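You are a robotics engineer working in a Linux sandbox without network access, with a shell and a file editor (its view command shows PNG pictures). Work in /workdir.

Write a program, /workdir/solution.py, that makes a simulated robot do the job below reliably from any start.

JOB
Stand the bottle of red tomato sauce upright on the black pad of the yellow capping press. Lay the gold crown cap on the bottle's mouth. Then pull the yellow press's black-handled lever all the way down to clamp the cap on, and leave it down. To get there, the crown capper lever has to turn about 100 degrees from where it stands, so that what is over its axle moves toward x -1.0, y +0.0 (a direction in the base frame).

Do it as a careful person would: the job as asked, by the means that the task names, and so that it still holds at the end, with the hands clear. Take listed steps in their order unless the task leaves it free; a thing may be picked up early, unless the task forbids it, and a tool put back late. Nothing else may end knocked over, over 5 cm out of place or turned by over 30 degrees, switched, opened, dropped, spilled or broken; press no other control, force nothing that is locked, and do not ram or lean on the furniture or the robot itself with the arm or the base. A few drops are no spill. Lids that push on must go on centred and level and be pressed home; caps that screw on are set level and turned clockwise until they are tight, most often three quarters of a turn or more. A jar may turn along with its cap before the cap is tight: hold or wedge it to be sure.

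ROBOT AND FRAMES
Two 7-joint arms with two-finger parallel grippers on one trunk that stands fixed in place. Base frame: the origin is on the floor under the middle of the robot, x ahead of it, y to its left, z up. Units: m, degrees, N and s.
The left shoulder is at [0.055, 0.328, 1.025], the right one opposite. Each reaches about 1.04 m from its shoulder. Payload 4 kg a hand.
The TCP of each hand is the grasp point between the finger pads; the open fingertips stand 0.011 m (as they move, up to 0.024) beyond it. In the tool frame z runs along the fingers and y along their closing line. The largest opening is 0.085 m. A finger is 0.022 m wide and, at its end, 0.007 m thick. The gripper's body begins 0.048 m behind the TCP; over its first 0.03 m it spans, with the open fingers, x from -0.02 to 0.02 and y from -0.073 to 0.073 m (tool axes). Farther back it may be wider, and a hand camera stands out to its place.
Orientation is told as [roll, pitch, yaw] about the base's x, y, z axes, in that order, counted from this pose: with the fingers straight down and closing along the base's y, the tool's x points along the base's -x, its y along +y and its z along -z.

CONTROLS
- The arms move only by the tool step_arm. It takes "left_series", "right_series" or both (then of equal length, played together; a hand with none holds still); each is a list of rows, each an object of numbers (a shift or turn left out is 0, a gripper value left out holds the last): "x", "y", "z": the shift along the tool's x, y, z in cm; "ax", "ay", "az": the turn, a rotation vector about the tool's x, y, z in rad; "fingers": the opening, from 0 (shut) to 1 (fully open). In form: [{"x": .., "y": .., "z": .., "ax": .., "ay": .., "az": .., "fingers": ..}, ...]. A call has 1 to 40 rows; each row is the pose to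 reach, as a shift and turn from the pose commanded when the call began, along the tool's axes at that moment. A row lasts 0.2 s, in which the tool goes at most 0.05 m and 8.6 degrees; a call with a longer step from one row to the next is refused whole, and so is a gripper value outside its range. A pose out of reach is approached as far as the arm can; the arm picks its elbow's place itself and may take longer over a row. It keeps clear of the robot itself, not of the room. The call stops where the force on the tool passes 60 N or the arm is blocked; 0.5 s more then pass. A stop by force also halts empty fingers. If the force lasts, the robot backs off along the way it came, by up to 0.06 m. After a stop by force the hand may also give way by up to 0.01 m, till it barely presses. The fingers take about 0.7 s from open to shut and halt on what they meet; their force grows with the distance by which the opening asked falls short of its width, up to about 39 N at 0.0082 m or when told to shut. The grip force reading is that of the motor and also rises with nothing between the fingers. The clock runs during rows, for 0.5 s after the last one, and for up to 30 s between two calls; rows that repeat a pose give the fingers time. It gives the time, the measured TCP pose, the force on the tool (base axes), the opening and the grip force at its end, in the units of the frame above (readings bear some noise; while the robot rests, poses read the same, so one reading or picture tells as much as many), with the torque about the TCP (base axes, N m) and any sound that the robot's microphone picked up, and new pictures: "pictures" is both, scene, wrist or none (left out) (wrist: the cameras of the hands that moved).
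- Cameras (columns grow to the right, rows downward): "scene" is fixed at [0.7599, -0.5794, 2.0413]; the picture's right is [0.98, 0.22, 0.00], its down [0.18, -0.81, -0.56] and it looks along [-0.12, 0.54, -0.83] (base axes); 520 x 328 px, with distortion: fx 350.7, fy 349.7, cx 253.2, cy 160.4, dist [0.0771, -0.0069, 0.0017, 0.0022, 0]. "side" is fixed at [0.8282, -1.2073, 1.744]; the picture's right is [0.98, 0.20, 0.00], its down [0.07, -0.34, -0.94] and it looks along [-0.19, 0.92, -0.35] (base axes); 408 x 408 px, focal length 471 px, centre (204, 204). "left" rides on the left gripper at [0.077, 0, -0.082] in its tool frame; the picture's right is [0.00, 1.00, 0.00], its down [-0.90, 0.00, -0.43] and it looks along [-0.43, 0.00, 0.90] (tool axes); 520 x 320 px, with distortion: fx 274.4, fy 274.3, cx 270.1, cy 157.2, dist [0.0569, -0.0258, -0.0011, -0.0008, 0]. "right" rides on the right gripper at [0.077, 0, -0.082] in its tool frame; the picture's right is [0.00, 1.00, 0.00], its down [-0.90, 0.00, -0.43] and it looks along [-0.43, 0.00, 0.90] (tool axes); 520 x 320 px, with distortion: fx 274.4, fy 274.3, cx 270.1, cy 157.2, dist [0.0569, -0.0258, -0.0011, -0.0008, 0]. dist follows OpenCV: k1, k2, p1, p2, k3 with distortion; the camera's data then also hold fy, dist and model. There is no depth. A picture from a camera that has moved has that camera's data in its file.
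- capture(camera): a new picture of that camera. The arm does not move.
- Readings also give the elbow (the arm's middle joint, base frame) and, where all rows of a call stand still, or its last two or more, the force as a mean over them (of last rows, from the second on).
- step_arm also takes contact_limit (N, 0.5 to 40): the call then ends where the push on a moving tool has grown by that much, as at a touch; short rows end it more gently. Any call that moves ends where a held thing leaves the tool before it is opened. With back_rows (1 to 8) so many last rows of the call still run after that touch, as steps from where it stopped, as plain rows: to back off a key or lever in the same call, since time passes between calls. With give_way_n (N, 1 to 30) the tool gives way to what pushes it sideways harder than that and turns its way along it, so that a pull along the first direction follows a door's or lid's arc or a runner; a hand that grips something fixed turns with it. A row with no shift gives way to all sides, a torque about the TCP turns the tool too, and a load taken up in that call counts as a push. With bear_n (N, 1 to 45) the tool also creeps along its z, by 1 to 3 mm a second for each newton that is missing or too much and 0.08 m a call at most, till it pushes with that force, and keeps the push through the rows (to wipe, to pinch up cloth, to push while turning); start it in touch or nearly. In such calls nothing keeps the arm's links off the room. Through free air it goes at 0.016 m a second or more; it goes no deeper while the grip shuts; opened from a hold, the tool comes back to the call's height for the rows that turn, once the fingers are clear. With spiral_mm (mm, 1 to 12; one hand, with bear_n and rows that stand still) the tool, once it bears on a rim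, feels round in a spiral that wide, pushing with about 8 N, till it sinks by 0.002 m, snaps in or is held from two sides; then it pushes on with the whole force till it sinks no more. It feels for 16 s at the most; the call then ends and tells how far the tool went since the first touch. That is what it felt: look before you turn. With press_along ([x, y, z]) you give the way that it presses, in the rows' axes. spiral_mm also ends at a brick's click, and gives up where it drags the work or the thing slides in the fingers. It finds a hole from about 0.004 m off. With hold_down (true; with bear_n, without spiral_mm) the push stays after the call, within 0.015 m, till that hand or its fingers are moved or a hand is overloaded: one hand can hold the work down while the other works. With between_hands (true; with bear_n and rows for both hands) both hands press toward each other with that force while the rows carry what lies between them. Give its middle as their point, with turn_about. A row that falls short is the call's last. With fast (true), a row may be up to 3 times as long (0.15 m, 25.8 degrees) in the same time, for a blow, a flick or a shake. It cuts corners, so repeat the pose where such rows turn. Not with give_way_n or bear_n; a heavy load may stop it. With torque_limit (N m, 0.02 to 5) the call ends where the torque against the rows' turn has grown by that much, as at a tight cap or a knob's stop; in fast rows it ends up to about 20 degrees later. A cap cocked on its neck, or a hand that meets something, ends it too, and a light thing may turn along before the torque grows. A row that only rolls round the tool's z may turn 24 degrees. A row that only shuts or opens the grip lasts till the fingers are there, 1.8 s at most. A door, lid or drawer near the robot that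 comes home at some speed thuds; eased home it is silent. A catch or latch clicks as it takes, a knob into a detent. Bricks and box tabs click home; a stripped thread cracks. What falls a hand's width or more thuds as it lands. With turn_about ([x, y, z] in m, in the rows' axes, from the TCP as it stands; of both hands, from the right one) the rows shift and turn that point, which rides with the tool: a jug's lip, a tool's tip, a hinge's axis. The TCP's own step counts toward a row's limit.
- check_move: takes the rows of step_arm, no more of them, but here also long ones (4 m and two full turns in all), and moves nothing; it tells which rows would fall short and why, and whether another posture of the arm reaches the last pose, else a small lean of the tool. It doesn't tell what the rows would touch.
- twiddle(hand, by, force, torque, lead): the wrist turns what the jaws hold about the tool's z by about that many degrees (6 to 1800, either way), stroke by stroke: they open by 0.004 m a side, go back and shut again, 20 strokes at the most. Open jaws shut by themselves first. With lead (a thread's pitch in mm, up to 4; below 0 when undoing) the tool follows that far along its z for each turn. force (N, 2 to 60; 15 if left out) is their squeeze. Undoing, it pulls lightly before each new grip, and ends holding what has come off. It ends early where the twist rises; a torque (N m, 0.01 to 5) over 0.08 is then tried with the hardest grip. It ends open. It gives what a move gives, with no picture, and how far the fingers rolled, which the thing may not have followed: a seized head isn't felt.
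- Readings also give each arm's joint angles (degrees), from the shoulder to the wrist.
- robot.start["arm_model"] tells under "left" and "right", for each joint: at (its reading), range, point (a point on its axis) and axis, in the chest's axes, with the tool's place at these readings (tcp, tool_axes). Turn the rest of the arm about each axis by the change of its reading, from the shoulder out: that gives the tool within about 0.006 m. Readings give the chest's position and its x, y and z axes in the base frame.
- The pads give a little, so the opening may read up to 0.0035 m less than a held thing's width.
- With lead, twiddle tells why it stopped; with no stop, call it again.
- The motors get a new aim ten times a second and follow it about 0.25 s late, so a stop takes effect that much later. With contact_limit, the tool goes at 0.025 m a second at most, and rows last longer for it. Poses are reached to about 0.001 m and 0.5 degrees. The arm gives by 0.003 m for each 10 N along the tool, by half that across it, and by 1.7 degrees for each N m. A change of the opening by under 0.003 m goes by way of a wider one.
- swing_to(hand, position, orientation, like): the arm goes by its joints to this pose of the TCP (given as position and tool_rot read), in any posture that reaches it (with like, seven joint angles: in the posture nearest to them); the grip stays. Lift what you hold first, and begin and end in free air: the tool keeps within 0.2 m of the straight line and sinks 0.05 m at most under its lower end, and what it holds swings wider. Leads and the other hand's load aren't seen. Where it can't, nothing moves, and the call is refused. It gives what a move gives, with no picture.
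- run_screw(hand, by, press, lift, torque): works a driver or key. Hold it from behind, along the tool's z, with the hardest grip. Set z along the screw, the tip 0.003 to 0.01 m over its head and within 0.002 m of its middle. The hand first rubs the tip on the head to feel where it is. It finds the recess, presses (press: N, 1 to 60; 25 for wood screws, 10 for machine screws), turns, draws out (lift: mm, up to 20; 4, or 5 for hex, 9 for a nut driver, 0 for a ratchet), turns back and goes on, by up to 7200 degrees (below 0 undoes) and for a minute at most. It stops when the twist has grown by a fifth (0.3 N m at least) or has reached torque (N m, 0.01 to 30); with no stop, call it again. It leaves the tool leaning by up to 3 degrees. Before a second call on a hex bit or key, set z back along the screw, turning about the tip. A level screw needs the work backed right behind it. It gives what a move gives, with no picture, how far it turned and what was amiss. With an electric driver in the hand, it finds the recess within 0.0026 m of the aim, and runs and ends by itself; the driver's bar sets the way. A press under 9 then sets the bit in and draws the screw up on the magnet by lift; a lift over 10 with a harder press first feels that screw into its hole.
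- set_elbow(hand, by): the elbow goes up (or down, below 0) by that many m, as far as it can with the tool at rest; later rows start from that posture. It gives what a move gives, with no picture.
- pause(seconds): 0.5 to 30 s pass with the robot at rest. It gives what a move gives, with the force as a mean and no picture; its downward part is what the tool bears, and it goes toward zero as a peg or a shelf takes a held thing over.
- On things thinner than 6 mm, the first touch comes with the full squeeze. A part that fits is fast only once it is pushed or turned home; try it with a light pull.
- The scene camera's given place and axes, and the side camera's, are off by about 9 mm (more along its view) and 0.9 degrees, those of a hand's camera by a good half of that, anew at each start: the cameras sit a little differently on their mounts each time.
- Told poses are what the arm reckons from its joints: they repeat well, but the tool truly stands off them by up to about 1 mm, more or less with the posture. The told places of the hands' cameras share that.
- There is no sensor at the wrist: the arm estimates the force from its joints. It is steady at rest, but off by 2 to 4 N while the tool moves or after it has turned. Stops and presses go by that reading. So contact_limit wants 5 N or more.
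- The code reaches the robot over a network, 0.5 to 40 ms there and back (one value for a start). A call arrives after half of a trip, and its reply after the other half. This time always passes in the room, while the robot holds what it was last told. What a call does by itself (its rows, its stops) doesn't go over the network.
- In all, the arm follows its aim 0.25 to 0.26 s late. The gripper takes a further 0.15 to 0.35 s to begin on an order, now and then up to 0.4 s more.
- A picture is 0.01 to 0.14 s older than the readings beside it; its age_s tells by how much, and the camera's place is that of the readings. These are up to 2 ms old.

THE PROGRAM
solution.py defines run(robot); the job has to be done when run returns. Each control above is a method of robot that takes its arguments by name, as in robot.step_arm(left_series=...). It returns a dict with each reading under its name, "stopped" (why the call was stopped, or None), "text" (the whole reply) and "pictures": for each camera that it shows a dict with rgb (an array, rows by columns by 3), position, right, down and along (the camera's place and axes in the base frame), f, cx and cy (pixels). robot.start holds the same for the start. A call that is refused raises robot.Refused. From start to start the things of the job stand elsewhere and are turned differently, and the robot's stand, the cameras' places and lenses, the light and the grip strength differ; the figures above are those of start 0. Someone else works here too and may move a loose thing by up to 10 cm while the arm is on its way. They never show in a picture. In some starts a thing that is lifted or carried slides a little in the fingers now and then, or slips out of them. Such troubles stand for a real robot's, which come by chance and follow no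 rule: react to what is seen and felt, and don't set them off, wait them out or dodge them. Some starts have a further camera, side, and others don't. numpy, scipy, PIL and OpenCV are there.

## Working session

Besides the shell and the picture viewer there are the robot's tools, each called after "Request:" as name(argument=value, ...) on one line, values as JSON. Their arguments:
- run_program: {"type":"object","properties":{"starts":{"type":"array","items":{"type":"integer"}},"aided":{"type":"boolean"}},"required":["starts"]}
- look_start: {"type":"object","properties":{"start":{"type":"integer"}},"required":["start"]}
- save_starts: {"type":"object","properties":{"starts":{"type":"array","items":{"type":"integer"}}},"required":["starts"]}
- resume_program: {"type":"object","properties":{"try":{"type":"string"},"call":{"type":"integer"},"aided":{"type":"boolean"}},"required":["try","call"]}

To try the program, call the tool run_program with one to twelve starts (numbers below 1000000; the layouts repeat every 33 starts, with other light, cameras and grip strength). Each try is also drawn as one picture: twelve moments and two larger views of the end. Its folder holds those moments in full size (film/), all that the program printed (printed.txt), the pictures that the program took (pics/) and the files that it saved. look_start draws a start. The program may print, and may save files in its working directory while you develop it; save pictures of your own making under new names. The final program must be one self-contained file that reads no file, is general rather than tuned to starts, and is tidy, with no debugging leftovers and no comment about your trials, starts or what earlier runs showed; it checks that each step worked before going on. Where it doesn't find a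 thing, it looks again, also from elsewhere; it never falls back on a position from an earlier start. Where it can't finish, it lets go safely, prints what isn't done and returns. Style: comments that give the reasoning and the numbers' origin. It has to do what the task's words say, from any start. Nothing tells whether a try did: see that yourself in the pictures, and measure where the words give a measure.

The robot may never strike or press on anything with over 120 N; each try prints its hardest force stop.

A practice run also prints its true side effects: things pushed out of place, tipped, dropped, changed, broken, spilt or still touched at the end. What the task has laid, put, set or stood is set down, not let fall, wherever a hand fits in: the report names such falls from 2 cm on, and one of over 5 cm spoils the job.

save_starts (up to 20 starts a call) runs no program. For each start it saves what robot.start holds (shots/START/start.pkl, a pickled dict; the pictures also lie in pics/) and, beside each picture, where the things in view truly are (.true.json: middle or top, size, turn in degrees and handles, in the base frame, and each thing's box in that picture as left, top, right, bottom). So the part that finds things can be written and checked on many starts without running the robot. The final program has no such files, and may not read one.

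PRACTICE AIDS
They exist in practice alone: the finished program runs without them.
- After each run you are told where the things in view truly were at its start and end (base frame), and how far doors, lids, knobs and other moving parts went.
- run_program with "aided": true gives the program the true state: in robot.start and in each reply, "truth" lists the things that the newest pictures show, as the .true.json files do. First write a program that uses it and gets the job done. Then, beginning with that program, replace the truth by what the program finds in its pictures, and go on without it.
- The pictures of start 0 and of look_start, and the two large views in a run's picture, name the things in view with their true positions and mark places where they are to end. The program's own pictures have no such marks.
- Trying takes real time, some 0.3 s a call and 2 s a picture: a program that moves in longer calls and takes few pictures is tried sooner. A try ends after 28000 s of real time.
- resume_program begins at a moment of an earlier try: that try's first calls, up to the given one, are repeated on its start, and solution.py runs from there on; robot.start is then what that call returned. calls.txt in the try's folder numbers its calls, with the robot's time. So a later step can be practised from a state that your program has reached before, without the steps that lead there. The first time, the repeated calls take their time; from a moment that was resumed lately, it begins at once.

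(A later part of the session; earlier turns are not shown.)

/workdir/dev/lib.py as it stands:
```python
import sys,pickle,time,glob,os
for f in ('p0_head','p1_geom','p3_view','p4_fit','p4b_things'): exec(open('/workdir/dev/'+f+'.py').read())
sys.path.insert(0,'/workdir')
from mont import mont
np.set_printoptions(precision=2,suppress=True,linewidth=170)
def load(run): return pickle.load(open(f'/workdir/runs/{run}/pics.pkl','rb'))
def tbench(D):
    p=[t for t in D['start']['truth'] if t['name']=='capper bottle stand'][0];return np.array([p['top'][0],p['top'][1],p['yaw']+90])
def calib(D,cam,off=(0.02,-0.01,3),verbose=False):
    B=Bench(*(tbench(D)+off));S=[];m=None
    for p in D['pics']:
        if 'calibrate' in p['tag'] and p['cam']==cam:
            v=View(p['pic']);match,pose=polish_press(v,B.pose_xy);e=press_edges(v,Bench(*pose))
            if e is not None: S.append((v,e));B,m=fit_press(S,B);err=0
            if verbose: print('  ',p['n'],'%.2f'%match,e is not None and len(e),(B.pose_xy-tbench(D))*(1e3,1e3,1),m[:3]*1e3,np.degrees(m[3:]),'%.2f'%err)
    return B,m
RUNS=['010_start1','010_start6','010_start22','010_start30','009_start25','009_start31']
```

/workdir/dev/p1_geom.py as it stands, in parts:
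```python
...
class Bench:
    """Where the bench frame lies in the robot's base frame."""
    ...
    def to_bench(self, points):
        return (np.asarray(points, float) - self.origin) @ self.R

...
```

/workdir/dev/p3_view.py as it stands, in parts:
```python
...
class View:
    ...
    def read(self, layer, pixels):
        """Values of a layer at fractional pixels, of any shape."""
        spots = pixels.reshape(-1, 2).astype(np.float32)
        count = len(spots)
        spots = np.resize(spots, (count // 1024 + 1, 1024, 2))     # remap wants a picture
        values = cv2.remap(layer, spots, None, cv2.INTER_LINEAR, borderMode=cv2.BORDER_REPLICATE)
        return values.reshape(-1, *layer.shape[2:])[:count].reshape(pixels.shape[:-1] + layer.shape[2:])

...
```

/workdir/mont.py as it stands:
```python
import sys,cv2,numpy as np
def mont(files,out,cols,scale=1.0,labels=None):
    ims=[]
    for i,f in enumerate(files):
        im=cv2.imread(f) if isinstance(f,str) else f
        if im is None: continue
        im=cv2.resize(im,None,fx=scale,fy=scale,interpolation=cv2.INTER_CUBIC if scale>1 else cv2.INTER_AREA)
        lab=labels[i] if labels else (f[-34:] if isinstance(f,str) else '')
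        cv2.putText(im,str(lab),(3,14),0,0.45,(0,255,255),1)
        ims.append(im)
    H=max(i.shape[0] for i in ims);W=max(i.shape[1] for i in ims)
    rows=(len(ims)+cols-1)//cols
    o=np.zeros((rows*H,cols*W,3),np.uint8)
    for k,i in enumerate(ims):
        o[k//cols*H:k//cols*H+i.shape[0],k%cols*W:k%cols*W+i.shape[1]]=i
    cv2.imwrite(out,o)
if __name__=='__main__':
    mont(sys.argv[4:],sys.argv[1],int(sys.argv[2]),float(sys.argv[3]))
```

Request:
run_program(starts=[22,25,31,10,16,21,23,24], aided=true)

```text
start 22: the program ran to its end; ended at 251 s after 157 calls; force stops 0; side effects: none; picture: runs/019_start22/film.png
truly, at the start (base frame, m): sauce bottle middle [0.632, -0.193, 0.97], turned 99.0 degrees; capper bottle stand top [0.736, 0.16, 0.87], turned -90.0 degrees; crown cap middle [0.934, 0.392, 0.863], turned 179.0 degrees; first sauce bottle mouth top [0.632, -0.193, 1.08], turned 99.0 degrees; crown capper lever middle [0.79, 0.116, 1.407], turned to 0.0 degrees (shut 0.0, open 105.0); brass weight middle [0.686, -0.3, 0.891], turned -90.0 degrees; brass weight middle [0.686, -0.37, 0.883], turned -90.0 degrees; brass weight middle [0.686, -0.425, 0.878], turned -90.0 degrees; crown capper ram middle [0.736, 0.16, 1.243], slid to 0.0 (shut 0.0, open 0.088); brass weight middle [0.686, -0.47, 0.874], turned -90.0 degrees; brass weight middle [0.686, -0.51, 0.871], turned -90.0 degrees
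truly, at the end (base frame, m): sauce bottle middle [0.736, 0.16, 0.98], turned 111.0 degrees; crown cap middle [-29.15, 38.05, -99.997], turned 144.0 degrees; first sauce bottle mouth top [0.736, 0.16, 1.09], turned 111.0 degrees; crown capper lever middle [0.599, 0.116, 1.247], turned to 103.2 degrees (shut 0.0, open 105.0); brass weight middle [0.686, -0.3, 0.891], turned -90.0 degrees; brass weight middle [0.686, -0.37, 0.883], turned -90.0 degrees; crown capper ram middle [0.736, 0.16, 1.156], slid to 0.0865 (shut 0.0, open 0.088); brass weight middle [0.686, -0.425, 0.878], turned -90.0 degrees; brass weight middle [0.686, -0.47, 0.874], turned -90.0 degrees; brass weight middle [0.686, -0.51, 0.871], turned -90.0 degrees
truly, parts that move: crown capper lever turns from 0 (shut) to 105 (open) degrees: 0 at the start, 0 to 103.3 on the way, 103.2 at the end; crown capper ram slides from 0 (shut) to 88 (open) mm: 0 at the start, 0 to 86.5 on the way, 86.5 at the end; bottle corker ram slides from 0 (shut) to 100 (open) mm: 0 at the start, 0 to 0 on the way, 0 at the end; bottling bench cap drawer slides from 0 (shut) to 234 (open) mm: 0 at the start, 0 to 0 on the way, 0 at the end; bottling bench label drawer slides from 0 (shut) to 234 (open) mm: 0 at the start, 0 to 0 on the way, 0 at the end; left balance pan slides from 0 (shut) to 20 (open) mm: 0 at the start, 0 to 0 on the way, 0 at the end; balance beam turns from 0 (shut) to 8 (open) degrees: 0 at the start, 0 to 0 on the way, 0 at the end; bottle corker lever turns from 0 (shut) to 105 (open) degrees: 0 at the start, 0 to 0 on the way, 0 at the end
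calls 157 cpu 14

start 25: the program ran to its end; ended at 345 s after 204 calls; force stops 0; side effects: none; picture: runs/019_start25/film.png
truly, at the start (base frame, m): sauce bottle middle [0.716, -0.432, 0.97], turned -147.0 degrees; capper bottle stand top [0.846, -0.054, 0.87], turned -135.0 degrees; crown cap middle [0.914, 0.017, 0.863], turned 13.0 degrees; first sauce bottle mouth top [0.716, -0.432, 1.08], turned -147.0 degrees; crown capper lever middle [0.852, -0.123, 1.407], turned to 0.0 degrees (shut 0.0, open 105.0); brass weight middle [0.436, -0.393, 0.883], turned -135.0 degrees; brass weight middle [0.485, -0.344, 0.891], turned -135.0 degrees; brass weight middle [0.397, -0.432, 0.878], turned -135.0 degrees; brass weight middle [0.365, -0.464, 0.874], turned -135.0 degrees; brass weight middle [0.337, -0.492, 0.871], turned -135.0 degrees; brass weight middle [0.273, -0.485, 0.868], turned -135.0 degrees; left balance pan middle [0.616, -0.566, 0.966], slid to 0.0 (shut 0.0, open 0.02); soap block middle [0.223, -0.591, 0.879], turned -55.0 degrees; bottling bench label drawer middle [0.404, -0.46, 0.752], slid to 0.0 (shut 0.0, open 0.234); balance beam middle [0.528, -0.655, 0.934], turned to 0.0 degrees (shut 0.0, open 8.0); right balance pan middle [0.439, -0.743, 0.966], slid to 0.0 (shut 0.0, open 0.02)
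truly, at the end (base frame, m): sauce bottle middle [0.848, -0.059, 0.98], turned -122.0 degrees; capper bottle stand top [0.846, -0.054, 0.87], turned -135.0 degrees; crown cap middle [6.505, 47.871, -99.997], turned 8.0 degrees; first sauce bottle mouth top [0.848, -0.059, 1.09], turned -122.0 degrees; crown capper lever middle [0.718, 0.012, 1.247], turned to 103.2 degrees (shut 0.0, open 105.0); brass weight middle [0.436, -0.393, 0.883], turned -135.0 degrees; brass weight middle [0.485, -0.344, 0.891], turned -135.0 degrees; brass weight middle [0.397, -0.432, 0.878], turned -135.0 degrees; brass weight middle [0.365, -0.464, 0.874], turned -135.0 degrees; brass weight middle [0.337, -0.492, 0.871], turned -135.0 degrees; brass weight middle [0.273, -0.485, 0.868], turned -135.0 degrees; left balance pan middle [0.616, -0.566, 0.966], slid to 0.0 (shut 0.0, open 0.02); soap block middle [0.223, -0.591, 0.879], turned -55.0 degrees; bottling bench label drawer middle [0.404, -0.46, 0.752], slid to 0.0 (shut 0.0, open 0.234); balance beam middle [0.528, -0.655, 0.934], turned to 0.0 degrees (shut 0.0, open 8.0); right balance pan middle [0.439, -0.743, 0.966], slid to 0.0 (shut 0.0, open 0.02)
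truly, parts that move: crown capper lever turns from 0 (shut) to 105 (open) degrees: 0 at the start, 0 to 103.3 on the way, 103.2 at the end; left balance pan slides from 0 (shut) to 20 (open) mm: 0 at the start, 0 to 0 on the way, 0 at the end; bottling bench label drawer slides from 0 (shut) to 234 (open) mm: 0 at the start, 0 to 0 on the way, 0 at the end; balance beam turns from 0 (shut) to 8 (open) degrees: 0 at the start, 0 to 0 on the way, 0 at the end; right balance pan slides from 0 (shut) to 20 (open) mm: 0 at the start, 0 to 0 on the way, 0 at the end; crown capper ram slides from 0 (shut) to 88 (open) mm: 0 at the start, 0 to 86.5 on the way, 86.5 at the end; bottle corker ram slides from 0 (shut) to 100 (open) mm: 0 at the start, 0 to 0 on the way, 0 at the end; bottle corker lever turns from 0 (shut) to 105 (open) degrees: 0 at the start, 0 to 0 on the way, 0 at the end
   REFUSED swing_to lay_cap/slide_cap/begin_work/cal/calibrate/begin/swing/swing it found no way there; nothing moved
calls 204 cpu 14

start 31: the program ran to its end; ended at 327 s after 194 calls; force stops 0; side effects: none; picture: runs/019_start31/film.png
truly, at the start (base frame, m): sauce bottle middle [0.548, -0.148, 0.97], turned 28.0 degrees; capper bottle stand top [0.81, -0.089, 0.87], turned -135.0 degrees; crown cap middle [0.849, 0.0, 0.863], turned 127.0 degrees; first sauce bottle mouth top [0.548, -0.148, 1.08], turned 28.0 degrees; crown capper lever middle [0.817, -0.158, 1.407], turned to 0.0 degrees (shut 0.0, open 105.0); brass weight middle [0.45, -0.379, 0.891], turned -135.0 degrees; brass weight middle [0.4, -0.429, 0.883], turned -135.0 degrees; brass weight middle [0.361, -0.467, 0.878], turned -135.0 degrees; brass weight middle [0.33, -0.499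, 0.874], turned -135.0 degrees; brass weight middle [0.301, -0.528, 0.871], turned -135.0 degrees; left balance pan middle [0.581, -0.602, 0.966], slid to 0.0 (shut 0.0, open 0.02); bottling bench label drawer middle [0.369, -0.496, 0.752], slid to 0.0 (shut 0.0, open 0.234); balance beam middle [0.493, -0.691, 0.934], turned to 0.0 degrees (shut 0.0, open 8.0); soap block middle [0.188, -0.626, 0.879], turned -55.0 degrees
truly, at the end (base frame, m): sauce bottle middle [0.815, -0.089, 0.98], turned 23.0 degrees; capper bottle stand top [0.81, -0.089, 0.87], turned -135.0 degrees; crown cap middle [6.47, 47.836, -99.997], turned 123.0 degrees; first sauce bottle mouth top [0.815, -0.089, 1.09], turned 23.0 degrees; crown capper lever middle [0.683, -0.024, 1.247], turned to 103.2 degrees (shut 0.0, open 105.0); brass weight middle [0.45, -0.379, 0.891], turned -135.0 degrees; brass weight middle [0.4, -0.429, 0.883], turned -135.0 degrees; brass weight middle [0.361, -0.467, 0.878], turned -135.0 degrees; brass weight middle [0.33, -0.499, 0.874], turned -135.0 degrees; brass weight middle [0.301, -0.528, 0.871], turned -135.0 degrees; left balance pan middle [0.581, -0.602, 0.966], slid to 0.0 (shut 0.0, open 0.02); bottling bench label drawer middle [0.369, -0.496, 0.752], slid to 0.0 (shut 0.0, open 0.234); balance beam middle [0.493, -0.691, 0.934], turned to 0.0 degrees (shut 0.0, open 8.0); soap block middle [0.188, -0.626, 0.879], turned -55.0 degrees
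truly, parts that move: crown capper lever turns from 0 (shut) to 105 (open) degrees: 0 at the start, 0 to 103.3 on the way, 103.2 at the end; left balance pan slides from 0 (shut) to 20 (open) mm: 0 at the start, 0 to 0 on the way, 0 at the end; bottling bench label drawer slides from 0 (shut) to 234 (open) mm: 0 at the start, 0 to 0 on the way, 0 at the end; balance beam turns from 0 (shut) to 8 (open) degrees: 0 at the start, 0 to 0 on the way, 0 at the end; crown capper ram slides from 0 (shut) to 88 (open) mm: 0 at the start, 0 to 86.5 on the way, 86.5 at the end; bottle corker ram slides from 0 (shut) to 100 (open) mm: 0 at the start, 0 to 0 on the way, 0 at the end; bottling bench cap drawer slides from 0 (shut) to 234 (open) mm: 0 at the start, 0 to 0 on the way, 0 at the end; right balance pan slides from 0 (shut) to 20 (open) mm: 0 at the start, 0 to 0 on the way, 0 at the end
calls 194 cpu 16

start 10: the program ran to its end; ended at 375 s after 218 calls; force stops 0; side effects: none; picture: runs/019_start10/film.png
truly, at the start (base frame, m): sauce bottle middle [0.898, -0.237, 0.97], turned -32.0 degrees; capper bottle stand top [0.736, 0.16, 0.87], turned -90.0 degrees; crown cap middle [0.642, 0.232, 0.863], turned -5.0 degrees; first sauce bottle mouth top [0.898, -0.237, 1.08], turned -32.0 degrees; crown capper lever middle [0.79, 0.116, 1.407], turned to 0.0 degrees (shut 0.0, open 105.0); brass weight middle [0.686, -0.3, 0.891], turned -90.0 degrees; brass weight middle [0.686, -0.37, 0.883], turned -90.0 degrees; brass weight middle [0.686, -0.425, 0.878], turned -90.0 degrees; crown capper ram middle [0.736, 0.16, 1.243], slid to 0.0 (shut 0.0, open 0.088); brass weight middle [0.686, -0.47, 0.874], turned -90.0 degrees; brass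 weight middle [0.686, -0.51, 0.871], turned -90.0 degrees
truly, at the end (base frame, m): sauce bottle middle [0.735, 0.161, 0.98], turned 28.0 degrees; capper bottle stand top [0.736, 0.16, 0.87], turned -90.0 degrees; crown cap middle [-29.15, 38.05, -99.997], turned 10.0 degrees; first sauce bottle mouth top [0.735, 0.161, 1.09], turned 28.0 degrees; crown capper lever middle [0.599, 0.116, 1.247], turned to 103.2 degrees (shut 0.0, open 105.0); brass weight middle [0.686, -0.3, 0.891], turned -90.0 degrees; brass weight middle [0.686, -0.37, 0.883], turned -90.0 degrees; crown capper ram middle [0.736, 0.16, 1.156], slid to 0.0865 (shut 0.0, open 0.088); brass weight middle [0.686, -0.425, 0.878], turned -90.0 degrees; brass weight middle [0.686, -0.47, 0.874], turned -90.0 degrees; brass weight middle [0.636, -0.55, 0.868], turned -90.0 degrees; brass weight middle [0.686, -0.51, 0.871], turned -90.0 degrees
truly, parts that move: crown capper lever turns from 0 (shut) to 105 (open) degrees: 0 at the start, 0 to 103.3 on the way, 103.2 at the end; crown capper ram slides from 0 (shut) to 88 (open) mm: 0 at the start, 0 to 86.5 on the way, 86.5 at the end; bottle corker ram slides from 0 (shut) to 100 (open) mm: 0 at the start, 0 to 0 on the way, 0 at the end; bottling bench cap drawer slides from 0 (shut) to 234 (open) mm: 0 at the start, 0 to 0 on the way, 0 at the end; bottling bench cork drawer slides from 0 (shut) to 234 (open) mm: 0 at the start, 0 to 0 on the way, 0 at the end; left balance pan slides from 0 (shut) to 20 (open) mm: 0 at the start, 0 to 0 on the way, 0 at the end; balance beam turns from 0 (shut) to 8 (open) degrees: 0 at the start, 0 to 0 on the way, 0 at the end; right balance pan slides from 0 (shut) to 20 (open) mm: 0 at the start, 0 to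 0 on the way, 0 at the end
calls 218 cpu 14

start 16: the program ran to its end; ended at 199 s after 121 calls; force stops 0; side effects: none; picture: runs/019_start16/film.png
truly, at the start (base frame, m): sauce bottle middle [0.429, -0.718, 0.97], turned 3.0 degrees; capper bottle stand top [0.61, -0.636, 0.87], turned 180.0 degrees; crown cap middle [0.553, -0.511, 0.863], turned 92.0 degrees; first sauce bottle mouth top [0.429, -0.718, 1.08], turned 3.0 degrees; crown capper lever middle [0.566, -0.69, 1.407], turned to 0.0 degrees (shut 0.0, open 105.0); brass weight middle [0.15, -0.586, 0.891], turned 180.0 degrees; left balance pan middle [0.085, -0.836, 0.966], slid to 0.0 (shut 0.0, open 0.02); brass weight middle [0.08, -0.586, 0.883], turned -180.0 degrees; brass weight middle [0.025, -0.586, 0.878], turned 180.0 degrees; balance beam middle [-0.04, -0.837, 0.934], turned to 0.0 degrees (shut 0.0, open 8.0); right balance pan middle [-0.165, -0.836, 0.966], slid to 0.0 (shut 0.0, open 0.02); bottling bench label drawer middle [0.01, -0.611, 0.752], slid to 0.0 (shut 0.0, open 0.234)
truly, at the end (base frame, m): sauce bottle middle [0.61, -0.635, 0.98], turned 2.0 degrees; capper bottle stand top [0.61, -0.636, 0.87], turned 180.0 degrees; crown cap middle [38.5, 29.25, -99.997], turned 117.0 degrees; first sauce bottle mouth top [0.61, -0.635, 1.09], turned 2.0 degrees; crown capper lever middle [0.566, -0.499, 1.247], turned to 103.2 degrees (shut 0.0, open 105.0); brass weight middle [0.15, -0.586, 0.891], turned 180.0 degrees; left balance pan middle [0.085, -0.836, 0.966], slid to 0.0 (shut 0.0, open 0.02); brass weight middle [0.08, -0.586, 0.883], turned -180.0 degrees; brass weight middle [0.025, -0.586, 0.878], turned 180.0 degrees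; balance beam middle [-0.04, -0.837, 0.934], turned to 0.0 degrees (shut 0.0, open 8.0); right balance pan middle [-0.165, -0.836, 0.966], slid to 0.0 (shut 0.0, open 0.02); bottling bench label drawer middle [0.01, -0.611, 0.752], slid to 0.0 (shut 0.0, open 0.234); crown capper ram middle [0.61, -0.636, 1.156], slid to 0.0865 (shut 0.0, open 0.088)
truly, parts that move: crown capper lever turns from 0 (shut) to 105 (open) degrees: 0 at the start, 0 to 103.3 on the way, 103.2 at the end; left balance pan slides from 0 (shut) to 20 (open) mm: 0 at the start, 0 to 0 on the way, 0 at the end; balance beam turns from 0 (shut) to 8 (open) degrees: 0 at the start, 0 to 0 on the way, 0 at the end; right balance pan slides from 0 (shut) to 20 (open) mm: 0 at the start, 0 to 0 on the way, 0 at the end; bottling bench label drawer slides from 0 (shut) to 234 (open) mm: 0 at the start, 0 to 0 on the way, 0 at the end; crown capper ram slides from 0 (shut) to 88 (open) mm: 0 at the start, 0 to 86.5 on the way, 86.5 at the end; bottle corker ram slides from 0 (shut) to 100 (open) mm: 0 at the start, 0 to 0 on the way, 0 at the end; bottling bench cap drawer slides from 0 (shut) to 234 (open) mm: 0 at the start, 0 to 0 on the way, 0 at the end
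calls 121 cpu 11

start 21: the program ran to its end; ended at 334 s after 179 calls; force stops 0; side effects: none; picture: runs/019_start21/film.png
truly, at the start (base frame, m): sauce bottle middle [0.762, -0.198, 0.97], turned 5.0 degrees; capper bottle stand top [0.81, -0.089, 0.87], turned -135.0 degrees; crown cap middle [0.9, 0.176, 0.863], turned 68.0 degrees; first sauce bottle mouth top [0.762, -0.198, 1.08], turned 5.0 degrees; crown capper lever middle [0.817, -0.158, 1.407], turned to 0.0 degrees (shut 0.0, open 105.0); brass weight middle [0.45, -0.379, 0.891], turned -135.0 degrees; brass weight middle [0.4, -0.429, 0.883], turned -135.0 degrees; brass weight middle [0.361, -0.467, 0.878], turned -135.0 degrees; brass weight middle [0.33, -0.499, 0.874], turned -135.0 degrees; brass weight middle [0.301, -0.528, 0.871], turned -135.0 degrees; left balance pan middle [0.581, -0.602, 0.966], slid to 0.0 (shut 0.0, open 0.02); bottling bench label drawer middle [0.369, -0.496, 0.752], slid to 0.0 (shut 0.0, open 0.234); balance beam middle [0.493, -0.691, 0.934], turned to 0.0 degrees (shut 0.0, open 8.0); soap block middle [0.188, -0.626, 0.879], turned -55.0 degrees
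truly, at the end (base frame, m): sauce bottle middle [0.81, -0.089, 0.98], turned 5.0 degrees; capper bottle stand top [0.81, -0.089, 0.87], turned -135.0 degrees; crown cap middle [6.47, 47.836, -99.997], turned 63.0 degrees; first sauce bottle mouth top [0.81, -0.089, 1.09], turned 5.0 degrees; crown capper lever middle [0.683, -0.024, 1.247], turned to 103.2 degrees (shut 0.0, open 105.0); brass weight middle [0.45, -0.379, 0.891], turned -135.0 degrees; brass weight middle [0.4, -0.429, 0.883], turned -135.0 degrees; brass weight middle [0.361, -0.467, 0.878], turned -135.0 degrees; brass weight middle [0.33, -0.499, 0.874], turned -135.0 degrees; brass weight middle [0.301, -0.528, 0.871], turned -135.0 degrees; left balance pan middle [0.581, -0.602, 0.966], slid to 0.0 (shut 0.0, open 0.02); bottling bench label drawer middle [0.369, -0.496, 0.752], slid to 0.0 (shut 0.0, open 0.234); balance beam middle [0.493, -0.691, 0.934], turned to 0.0 degrees (shut 0.0, open 8.0); soap block middle [0.188, -0.626, 0.879], turned -55.0 degrees
truly, parts that move: crown capper lever turns from 0 (shut) to 105 (open) degrees: 0 at the start, 0 to 103.3 on the way, 103.2 at the end; left balance pan slides from 0 (shut) to 20 (open) mm: 0 at the start, 0 to 0 on the way, 0 at the end; bottling bench label drawer slides from 0 (shut) to 234 (open) mm: 0 at the start, 0 to 0 on the way, 0 at the end; balance beam turns from 0 (shut) to 8 (open) degrees: 0 at the start, 0 to 0 on the way, 0 at the end; crown capper ram slides from 0 (shut) to 88 (open) mm: 0 at the start, 0 to 86.5 on the way, 86.5 at the end; bottle corker ram slides from 0 (shut) to 100 (open) mm: 0 at the start, 0 to 0 on the way, 0 at the end; bottling bench cap drawer slides from 0 (shut) to 234 (open)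 mm: 0 at the start, 0 to 0 on the way, 0 at the end; bottling bench cork drawer slides from 0 (shut) to 234 (open) mm: 0 at the start, 0 to 0 on the way, 0 at the end
   REFUSED swing_to lay_cap/begin_work/cal/calibrate/begin/swing/swing it found no way there; nothing moved
calls 179 cpu 10

start 23: the program ran to its end; ended at 265 s after 153 calls; force stops 0; side effects: none; picture: runs/019_start23/film.png
truly, at the start (base frame, m): sauce bottle middle [0.957, 0.06, 0.97], turned 176.0 degrees; capper bottle stand top [0.686, 0.31, 0.87], turned -90.0 degrees; crown cap middle [0.618, 0.664, 0.863], turned 175.0 degrees; first sauce bottle mouth top [0.957, 0.06, 1.08], turned 176.0 degrees; crown capper lever middle [0.74, 0.266, 1.407], turned to 0.0 degrees (shut 0.0, open 105.0); crown capper ram middle [0.686, 0.31, 1.243], slid to 0.0 (shut 0.0, open 0.088); brass weight middle [0.586, -0.4, 0.868], turned -90.0 degrees; brass weight middle [0.636, -0.32, 0.874], turned -90.0 degrees; brass weight middle [0.636, -0.36, 0.871], turned -90.0 degrees; brass weight middle [0.636, -0.275, 0.878], turned -90.0 degrees; brass weight middle [0.636, -0.22, 0.883], turned -90.0 degrees; soap block middle [0.626, -0.51, 0.879], turned -10.0 degrees; brass weight middle [0.636, -0.15, 0.891], turned -90.0 degrees
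truly, at the end (base frame, m): sauce bottle middle [0.683, 0.308, 0.98], turned -139.0 degrees; capper bottle stand top [0.686, 0.31, 0.87], turned -90.0 degrees; crown cap middle [-29.2, 38.2, -99.997], turned 144.0 degrees; first sauce bottle mouth top [0.683, 0.308, 1.09], turned -139.0 degrees; crown capper lever middle [0.549, 0.266, 1.247], turned to 103.2 degrees (shut 0.0, open 105.0); crown capper ram middle [0.686, 0.31, 1.156], slid to 0.0865 (shut 0.0, open 0.088); brass weight middle [0.586, -0.4, 0.868], turned -90.0 degrees; brass weight middle [0.636, -0.32, 0.874], turned -90.0 degrees; brass weight middle [0.636, -0.36, 0.871], turned -90.0 degrees; brass weight middle [0.636, -0.275, 0.878], turned -90.0 degrees; brass weight middle [0.636, -0.22, 0.883], turned -90.0 degrees; soap block middle [0.626, -0.51, 0.879], turned -10.0 degrees; brass weight middle [0.636, -0.15, 0.891], turned -90.0 degrees
truly, parts that move: crown capper lever turns from 0 (shut) to 105 (open) degrees: 0 at the start, 0 to 103.3 on the way, 103.2 at the end; crown capper ram slides from 0 (shut) to 88 (open) mm: 0 at the start, 0 to 86.5 on the way, 86.5 at the end; bottle corker ram slides from 0 (shut) to 100 (open) mm: 0 at the start, 0 to 0 on the way, 0 at the end; bottling bench cap drawer slides from 0 (shut) to 234 (open) mm: 0 at the start, 0 to 0 on the way, 0 at the end; left balance pan slides from 0 (shut) to 20 (open) mm: 0 at the start, 0 to 0 on the way, 0 at the end; bottle corker lever turns from 0 (shut) to 105 (open) degrees: 0 at the start, 0 to 0 on the way, 0 at the end
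calls 153 cpu 13

start 24: the program ran to its end; ended at 263 s after 174 calls; force stops 0; side effects: none; picture: runs/019_start24/film.png
truly, at the start (base frame, m): sauce bottle middle [0.583, -0.346, 0.97], turned 75.0 degrees; capper bottle stand top [0.736, -0.04, 0.87], turned -90.0 degrees; crown cap middle [0.631, 0.249, 0.863], turned -170.0 degrees; first sauce bottle mouth top [0.583, -0.346, 1.08], turned 75.0 degrees; crown capper lever middle [0.79, -0.084, 1.407], turned to 0.0 degrees (shut 0.0, open 105.0); brass weight middle [0.686, -0.5, 0.891], turned -90.0 degrees
truly, at the end (base frame, m): sauce bottle middle [0.736, -0.04, 0.98], turned 75.0 degrees; capper bottle stand top [0.736, -0.04, 0.87], turned -90.0 degrees; crown cap middle [-29.15, 37.85, -99.997], turned -176.0 degrees; first sauce bottle mouth top [0.736, -0.04, 1.09], turned 75.0 degrees; crown capper lever middle [0.599, -0.084, 1.247], turned to 103.2 degrees (shut 0.0, open 105.0); brass weight middle [0.686, -0.5, 0.891], turned -90.0 degrees
truly, parts that move: crown capper lever turns from 0 (shut) to 105 (open) degrees: 0 at the start, 0 to 103.3 on the way, 103.2 at the end; crown capper ram slides from 0 (shut) to 88 (open) mm: 0 at the start, 0 to 86.5 on the way, 86.5 at the end; bottle corker ram slides from 0 (shut) to 100 (open) mm: 0 at the start, 0 to 0 on the way, 0 at the end; bottling bench cap drawer slides from 0 (shut) to 234 (open) mm: 0 at the start, 0 to 0 on the way, 0 at the end; bottle corker lever turns from 0 (shut) to 105 (open) degrees: 0 at the start, 0 to 0 on the way, 0 at the end; bottling bench cork drawer slides from 0 (shut) to 234 (open) mm: 0 at the start, 0 to 0 on the way, 0 at the end; left balance pan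 slides from 0 (shut) to 20 (open) mm: 0 at the start, 0 to 0 on the way, 0 at the end; balance beam turns from 0 (shut) to 8 (open) degrees: 0 at the start, 0 to 0 on the way, 0 at the end
   STOP #122 t=165 lay_cap/carry_cap stopped in row 10 (right hand): the held thing left the tool; the commanded pose is now the measured one [[1.8, -1.0, -0.2]]
calls 174 cpu 15
```

```bash
cd /workdir; python3 rs.py 019
```

```text
019_10 call[1. 0.2 0.1] n=4 wine [360. 405. 10. 105.] calr[0.4 0.2 0. ] n=4 wine [360. 405. 10. 105.] L calr[0. 0.5 -0.2] n=8 wine [355. 405. 10. 105.] B[-1 1 10]e[1.9 1.3 0. ] L call[-0.5 0.6 -0.1] n=8 wine [358. 405. 13. 105.] C[0 1 230]e[0.2 -0.1 0. ] P103.6 | calls 218 cpu 14
019_16 calr[-1. -0. -360.1] n=4 wine [348. 403. 8. 103.] L calr[-0.4 -0.1 -360.3] n=8 wine [345. 405. 10. 105.] B[-1 -0 10]e[2.5 -0.1 0. ] L C[0 0 230]e[0.8 -0. 0. ] P103.6 | calls 121 cpu 11
019_21 calr[-0.7 0.2 -0.2] n=4 wine [218. 405. 8. 105.] L calr[0.2 0.4 -0.1] n=8 wine [218. 405. 8. 105.] B[0 0 10]e[0.9 1.3 0. ] L call[0.6 1.1 -0.3] n=4 wine [215. 405. 10. 105.] C[0 0 230]e[1.1 -0.5 0. ] P103.5 | REFUSED swing_to lay_cap/begin_work/cal/calibrate/begin/swing/swing it found no way there; nothing moved / calls 179 cpu 10
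019_22 call[1. -0.5 -0.2] n=4 wine [320. 405. 10. 105.] L call[0. -0. -0.2] n=8 wine [320. 405. 10. 105.] B[0 0 10]e[0.8 -0.8 0. ] L SLIDE L C[0 0 230]e[1.1 -0.2 0. ] P103.5 | calls 157 cpu 14
019_23 call[1. 0.3 -0.3] n=4 wine [315. 405. 10. 105.] L call[0.4 0.1 -0.5] n=8 wine [308. 405. 8. 105.] APP! B[-3 -2 10]e[2.2 1.4 0. ] L C[-2 -2 230]e[1.7 1.2 0. ] P103.5 | calls 153 cpu 13
019_24 calr[0.3 0. 0. ] n=4 wine [190. 405. 10. 105.] L calr[0.3 0.3 -0.1] n=8 wine [190. 403. 10. 103.] B[1 1 10]e[-0.1 1.4 0. ] B[0 0 10]e[0.8 0.8 0. ] L STOP! DROP L C[0 0 230]e[2.8 -0. 0. ] P103.6 |  lay_cap/carry_cap stopped in row 10 (right hand): the held thing left the tool; the commanded pose is now the measured one [[1.8, -1.0, -0.2]] / calls 174 cpu 15
019_25 calr[-0.5 0. -0.2] n=4 wine [295. 405. 10. 105.] L calr[-0.3 0.2 -0.3] n=8 wine [290. 402. 10. 107.] B[-1 -0 10]e[2.1 -0.1 0. ] L call[-2.3 1. -0.2] n=4 wine [293. 403. 8. 103.] SLIDE L C[1 -1 230]e[-1.5 -0.5 0. ] P103.6 | REFUSED swing_to lay_cap/slide_cap/begin_work/cal/calibrate/begin/swing/swing it found no way there; nothing moved / calls 204 cpu 14
019_31 calr[0.8 0. -0. ] n=4 wine [183. 405. 8. 105.] L calr[0.7 0.3 -0.1] n=8 wine [180. 403. 10. 103.] B[-0 1 10]e[1.1 0.1 0. ] L SLIDE L C[-1 1 230]e[1.2 0.2 0. ] call[2.1 0.2 -0.1] n=4 wine [180. 405. 10. 105.] P103.4 | calls 194 cpu 16
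```

```bash
cd /workdir/dev; python3 - <<'E'
exec(open('lib.py').read())
for run in('019_start25','019_start31'):
    D=load(run);B=Bench(*tbench(D))
    for p in D['pics']:
        t=p['truth'].get('sauce bottle');c=p['truth'].get('crown cap')
        if p['n']>75: print(run,p['n'],p['tag'][-40:],t and (B.to_bench(t['centre'])*1e3).round(),t and t.get('yaw'),c and (B.to_bench(c['centre'])*1e3).round(),c and c.get('tilt'))
E
tail -32 ../runs/019_start31/detail.txt | cut -c1-200; ls ../runs/019_start31 ../runs/019_start31/film; tail -22 ../runs/019_start31/calls.txt | cut -c1-160
```

```text
019_start25 97 stand_bottle/carry_bottle/look [ -1.  -0. 120.] -117.0 [-2. 98.  3.] 0
019_start25 98 lay_cap/search_cap/search [ -1.  -0. 120.] -117.0 [-2. 98.  3.] 0
019_start25 99 lay_cap/search_cap/search [ -1.  -0. 120.] -117.0 [-2. 98.  3.] 0
019_start25 102 lay_cap/search_cap/search/look_at/look [ -1.  -0. 120.] -117.0 [-2. 98.  3.] 0
019_start25 120 /slide_cap/begin_work/cal/calibrate/look [ -1.  -0. 120.] -117.0 [-2. 98.  3.] 0
019_start25 124 /slide_cap/begin_work/cal/calibrate/look [ -1.  -0. 120.] -117.0 [-2. 98.  3.] 0
019_start25 133 /slide_cap/begin_work/cal/calibrate/look [ -1.  -0. 120.] -117.0 [-2. 98.  3.] 0
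019_start25 137 /slide_cap/begin_work/cal/calibrate/look [ -1.  -0. 120.] -117.0 [-2. 98.  3.] 0
019_start25 142 lay_cap/slide_cap/look [  5.  -2. 120.] -122.0 [-2. 98.  3.] 0
019_start25 147 lay_cap/search_cap/search [  5.  -2. 120.] -122.0 [-64. 120.   3.] 0
019_start25 148 lay_cap/search_cap/search [  5.  -2. 120.] -122.0 [-64. 120.   3.] 0
019_start25 151 lay_cap/search_cap/search/look_at/look [  5.  -2. 120.] -122.0 [-64. 120.   3.] 0
019_start25 154 lay_cap/approach/look [  5.  -2. 120.] -122.0 [-64. 120.   3.] 0
019_start25 156 lay_cap/approach/look [  5.  -2. 120.] -122.0 [-64. 120.   3.] 0
019_start25 163 lay_cap/put_cap_on/look [  5.  -2. 120.] -122.0 [-106.  -28.  244.] 0
019_start25 168 lay_cap/put_cap_on/look [  5.  -2. 120.] -122.0 [  1.  -1. 233.] 0
019_start31 76 stand_bottle/approach/look [-144. -227.  110.] 28.0 [-35.  91.   3.] 0
019_start31 106 stand_bottle/carry_bottle/look [ -0.   1. 120.] 28.0 [-35.  91.   3.] 0
019_start31 107 lay_cap/search_cap/search [ -0.   1. 120.] 28.0 [-35.  91.   3.] 0
019_start31 108 lay_cap/search_cap/search [ -0.   1. 120.] 28.0 [-35.  91.   3.] 0
019_start31 113 lay_cap/search_cap/search/look_at/look [ -0.   1. 120.] 28.0 [-35.  91.   3.] 0
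019_start31 118 lay_cap/slide_cap/look [  4.   4. 120.] 23.0 [-35.  91.   3.] 0
019_start31 123 lay_cap/search_cap/search [  4.   4. 120.] 23.0 [-96. 110.   3.] 0
019_start31 124 lay_cap/search_cap/search [  4.   4. 120.] 23.0 [-96. 110.   3.] 0
019_start31 128 lay_cap/search_cap/search/look_at/look [  4.   4. 120.] 23.0 [-96. 110.   3.] 0
019_start31 131 lay_cap/approach/look [  4.   4. 120.] 23.0 [-96. 110.   3.] 0
019_start31 133 lay_cap/approach/look [  4.   4. 120.] 23.0 [-96. 110.   3.] 0
019_start31 140 lay_cap/put_cap_on/look [  4.   4. 120.] 23.0 [-78. -77. 246.] 0
019_start31 145 lay_cap/put_cap_on/look [  4.   4. 120.] 23.0 [ -1.   1. 233.] 0
019_start31 172 ress_lever/begin_work/cal/calibrate/look [  4.   4. 120.] 23.0 [ -1.   1. 233.] 0
019_start31 176 ress_lever/begin_work/cal/calibrate/look [  4.   4. 120.] 23.0 [ -1.   1. 233.] 0
019_start31 180 ress_lever/begin_work/cal/calibrate/look [  4.   4. 120.] 23.0 [ -1.   1. 233.] 0
019_start31 183 ress_lever/begin_work/cal/calibrate/look [  4.   4. 120.] 23.0 [ -1.   1. 233.] 0
       fit_cap 0.42 [-99.2 110.3  -0.7] F
#128 t=201 measure_cap [-96.2 109.9   0. ]  true [-96. 110.   0.] tilt 0 err [-0.1 -0.4 -0. ] (0.0s)
#130 t=206 begin_work ('right', 148) (0.8s)
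       fit_cap 0.69 [-96.1 110.5   0.2] 
       fit_cap 0.53 [-99.4 110.7  -0. ] F
#131 t=206 measure_cap [-96.1 110.5   0. ]  true [-96. 110.   0.] tilt 0 err [ 0.   0.2 -0. ] (0.0s)
       fit_cap 0.81 [-96.1 110.5   0.6] 
       fit_cap 0.33 [-98.8 108.9   0.4] F
#133 t=208 measure_cap [-96.1 110.5   0. ]  true [-96. 110.   0.] tilt 0 err [ 0.   0.2 -0. ] (0.0s)
#134 t=209 approach [0.5 0.4 0. ] (0.1s)
       grip 0.032
#138 t=214 carry_cap True w=0.0320 (0.0s)
#139 t=217 carry_cap True w=0.0320 (0.0s)
#141 t=218 carry_cap True w=0.0320 (0.0s)
       fit_cap 0.78 [  0.5   0.9 229.6] 
       fit_cap 0.39 [ -2.7  -0.3 229.5] F
#145 t=223 measure_cap [  0.5   0.9 230. ]  true [ -1.   1. 230.] tilt 0 err [1.2 0.2 0. ] (0.0s)
#146 t=225 put_cap_on  (0.1s)
#151 t=236 begin_work ('right', 52) (0.5s)
       grip 0.0291
       grip 0.0291
#160 t=255 pull_lever  (0.5s)
       press_edges 247
       press_edges 252
       press_edges 197
       press_edges 190
#183 t=295 calibrate left True [ 2.1  0.2 -0.1] n=4 wine [180. 405.  10. 105.]
#188 t=307 begin_work ('left', 5) (1.0s)
       grip 0.0
   STOP #191 t=319 press_lever stopped in row 30 (left hand): the force on the tool changed by as much as was asked; the commanded pose now l [[-0.5, 0.3, 2.3]]
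   pressed to 103.4
#192 t=321 press_lever  (1.0s)
../runs/019_start31:
calls.txt
detail.txt
film
film.png
pics
pics.pkl
printed.txt
solution.py

../runs/019_start31/film:
00_0s.png
01_28s.png
02_44s.png
03_69s.png
04_86s.png
05_108s.png
06_128s.png
07_159s.png
08_190s.png
09_225s.png
10_266s.png
11_327s.png
173 281.0 s swing_to
174 283.3 s swing_to
175 284.0 s step_arm
176 284.0 s capture
177 287.0 s swing_to
178 289.7 s swing_to
179 290.4 s step_arm
180 290.4 s capture
181 294.6 s swing_to
182 295.3 s step_arm
183 295.3 s capture
184 298.3 s swing_to
185 300.9 s swing_to
186 302.8 s swing_to
187 304.7 s swing_to
188 306.6 s step_arm
189 307.6 s step_arm
190 312.6 s step_arm
191 319.2 s step_arm
192 320.8 s step_arm
193 324.1 s swing_to
194 327.1 s swing_to
```

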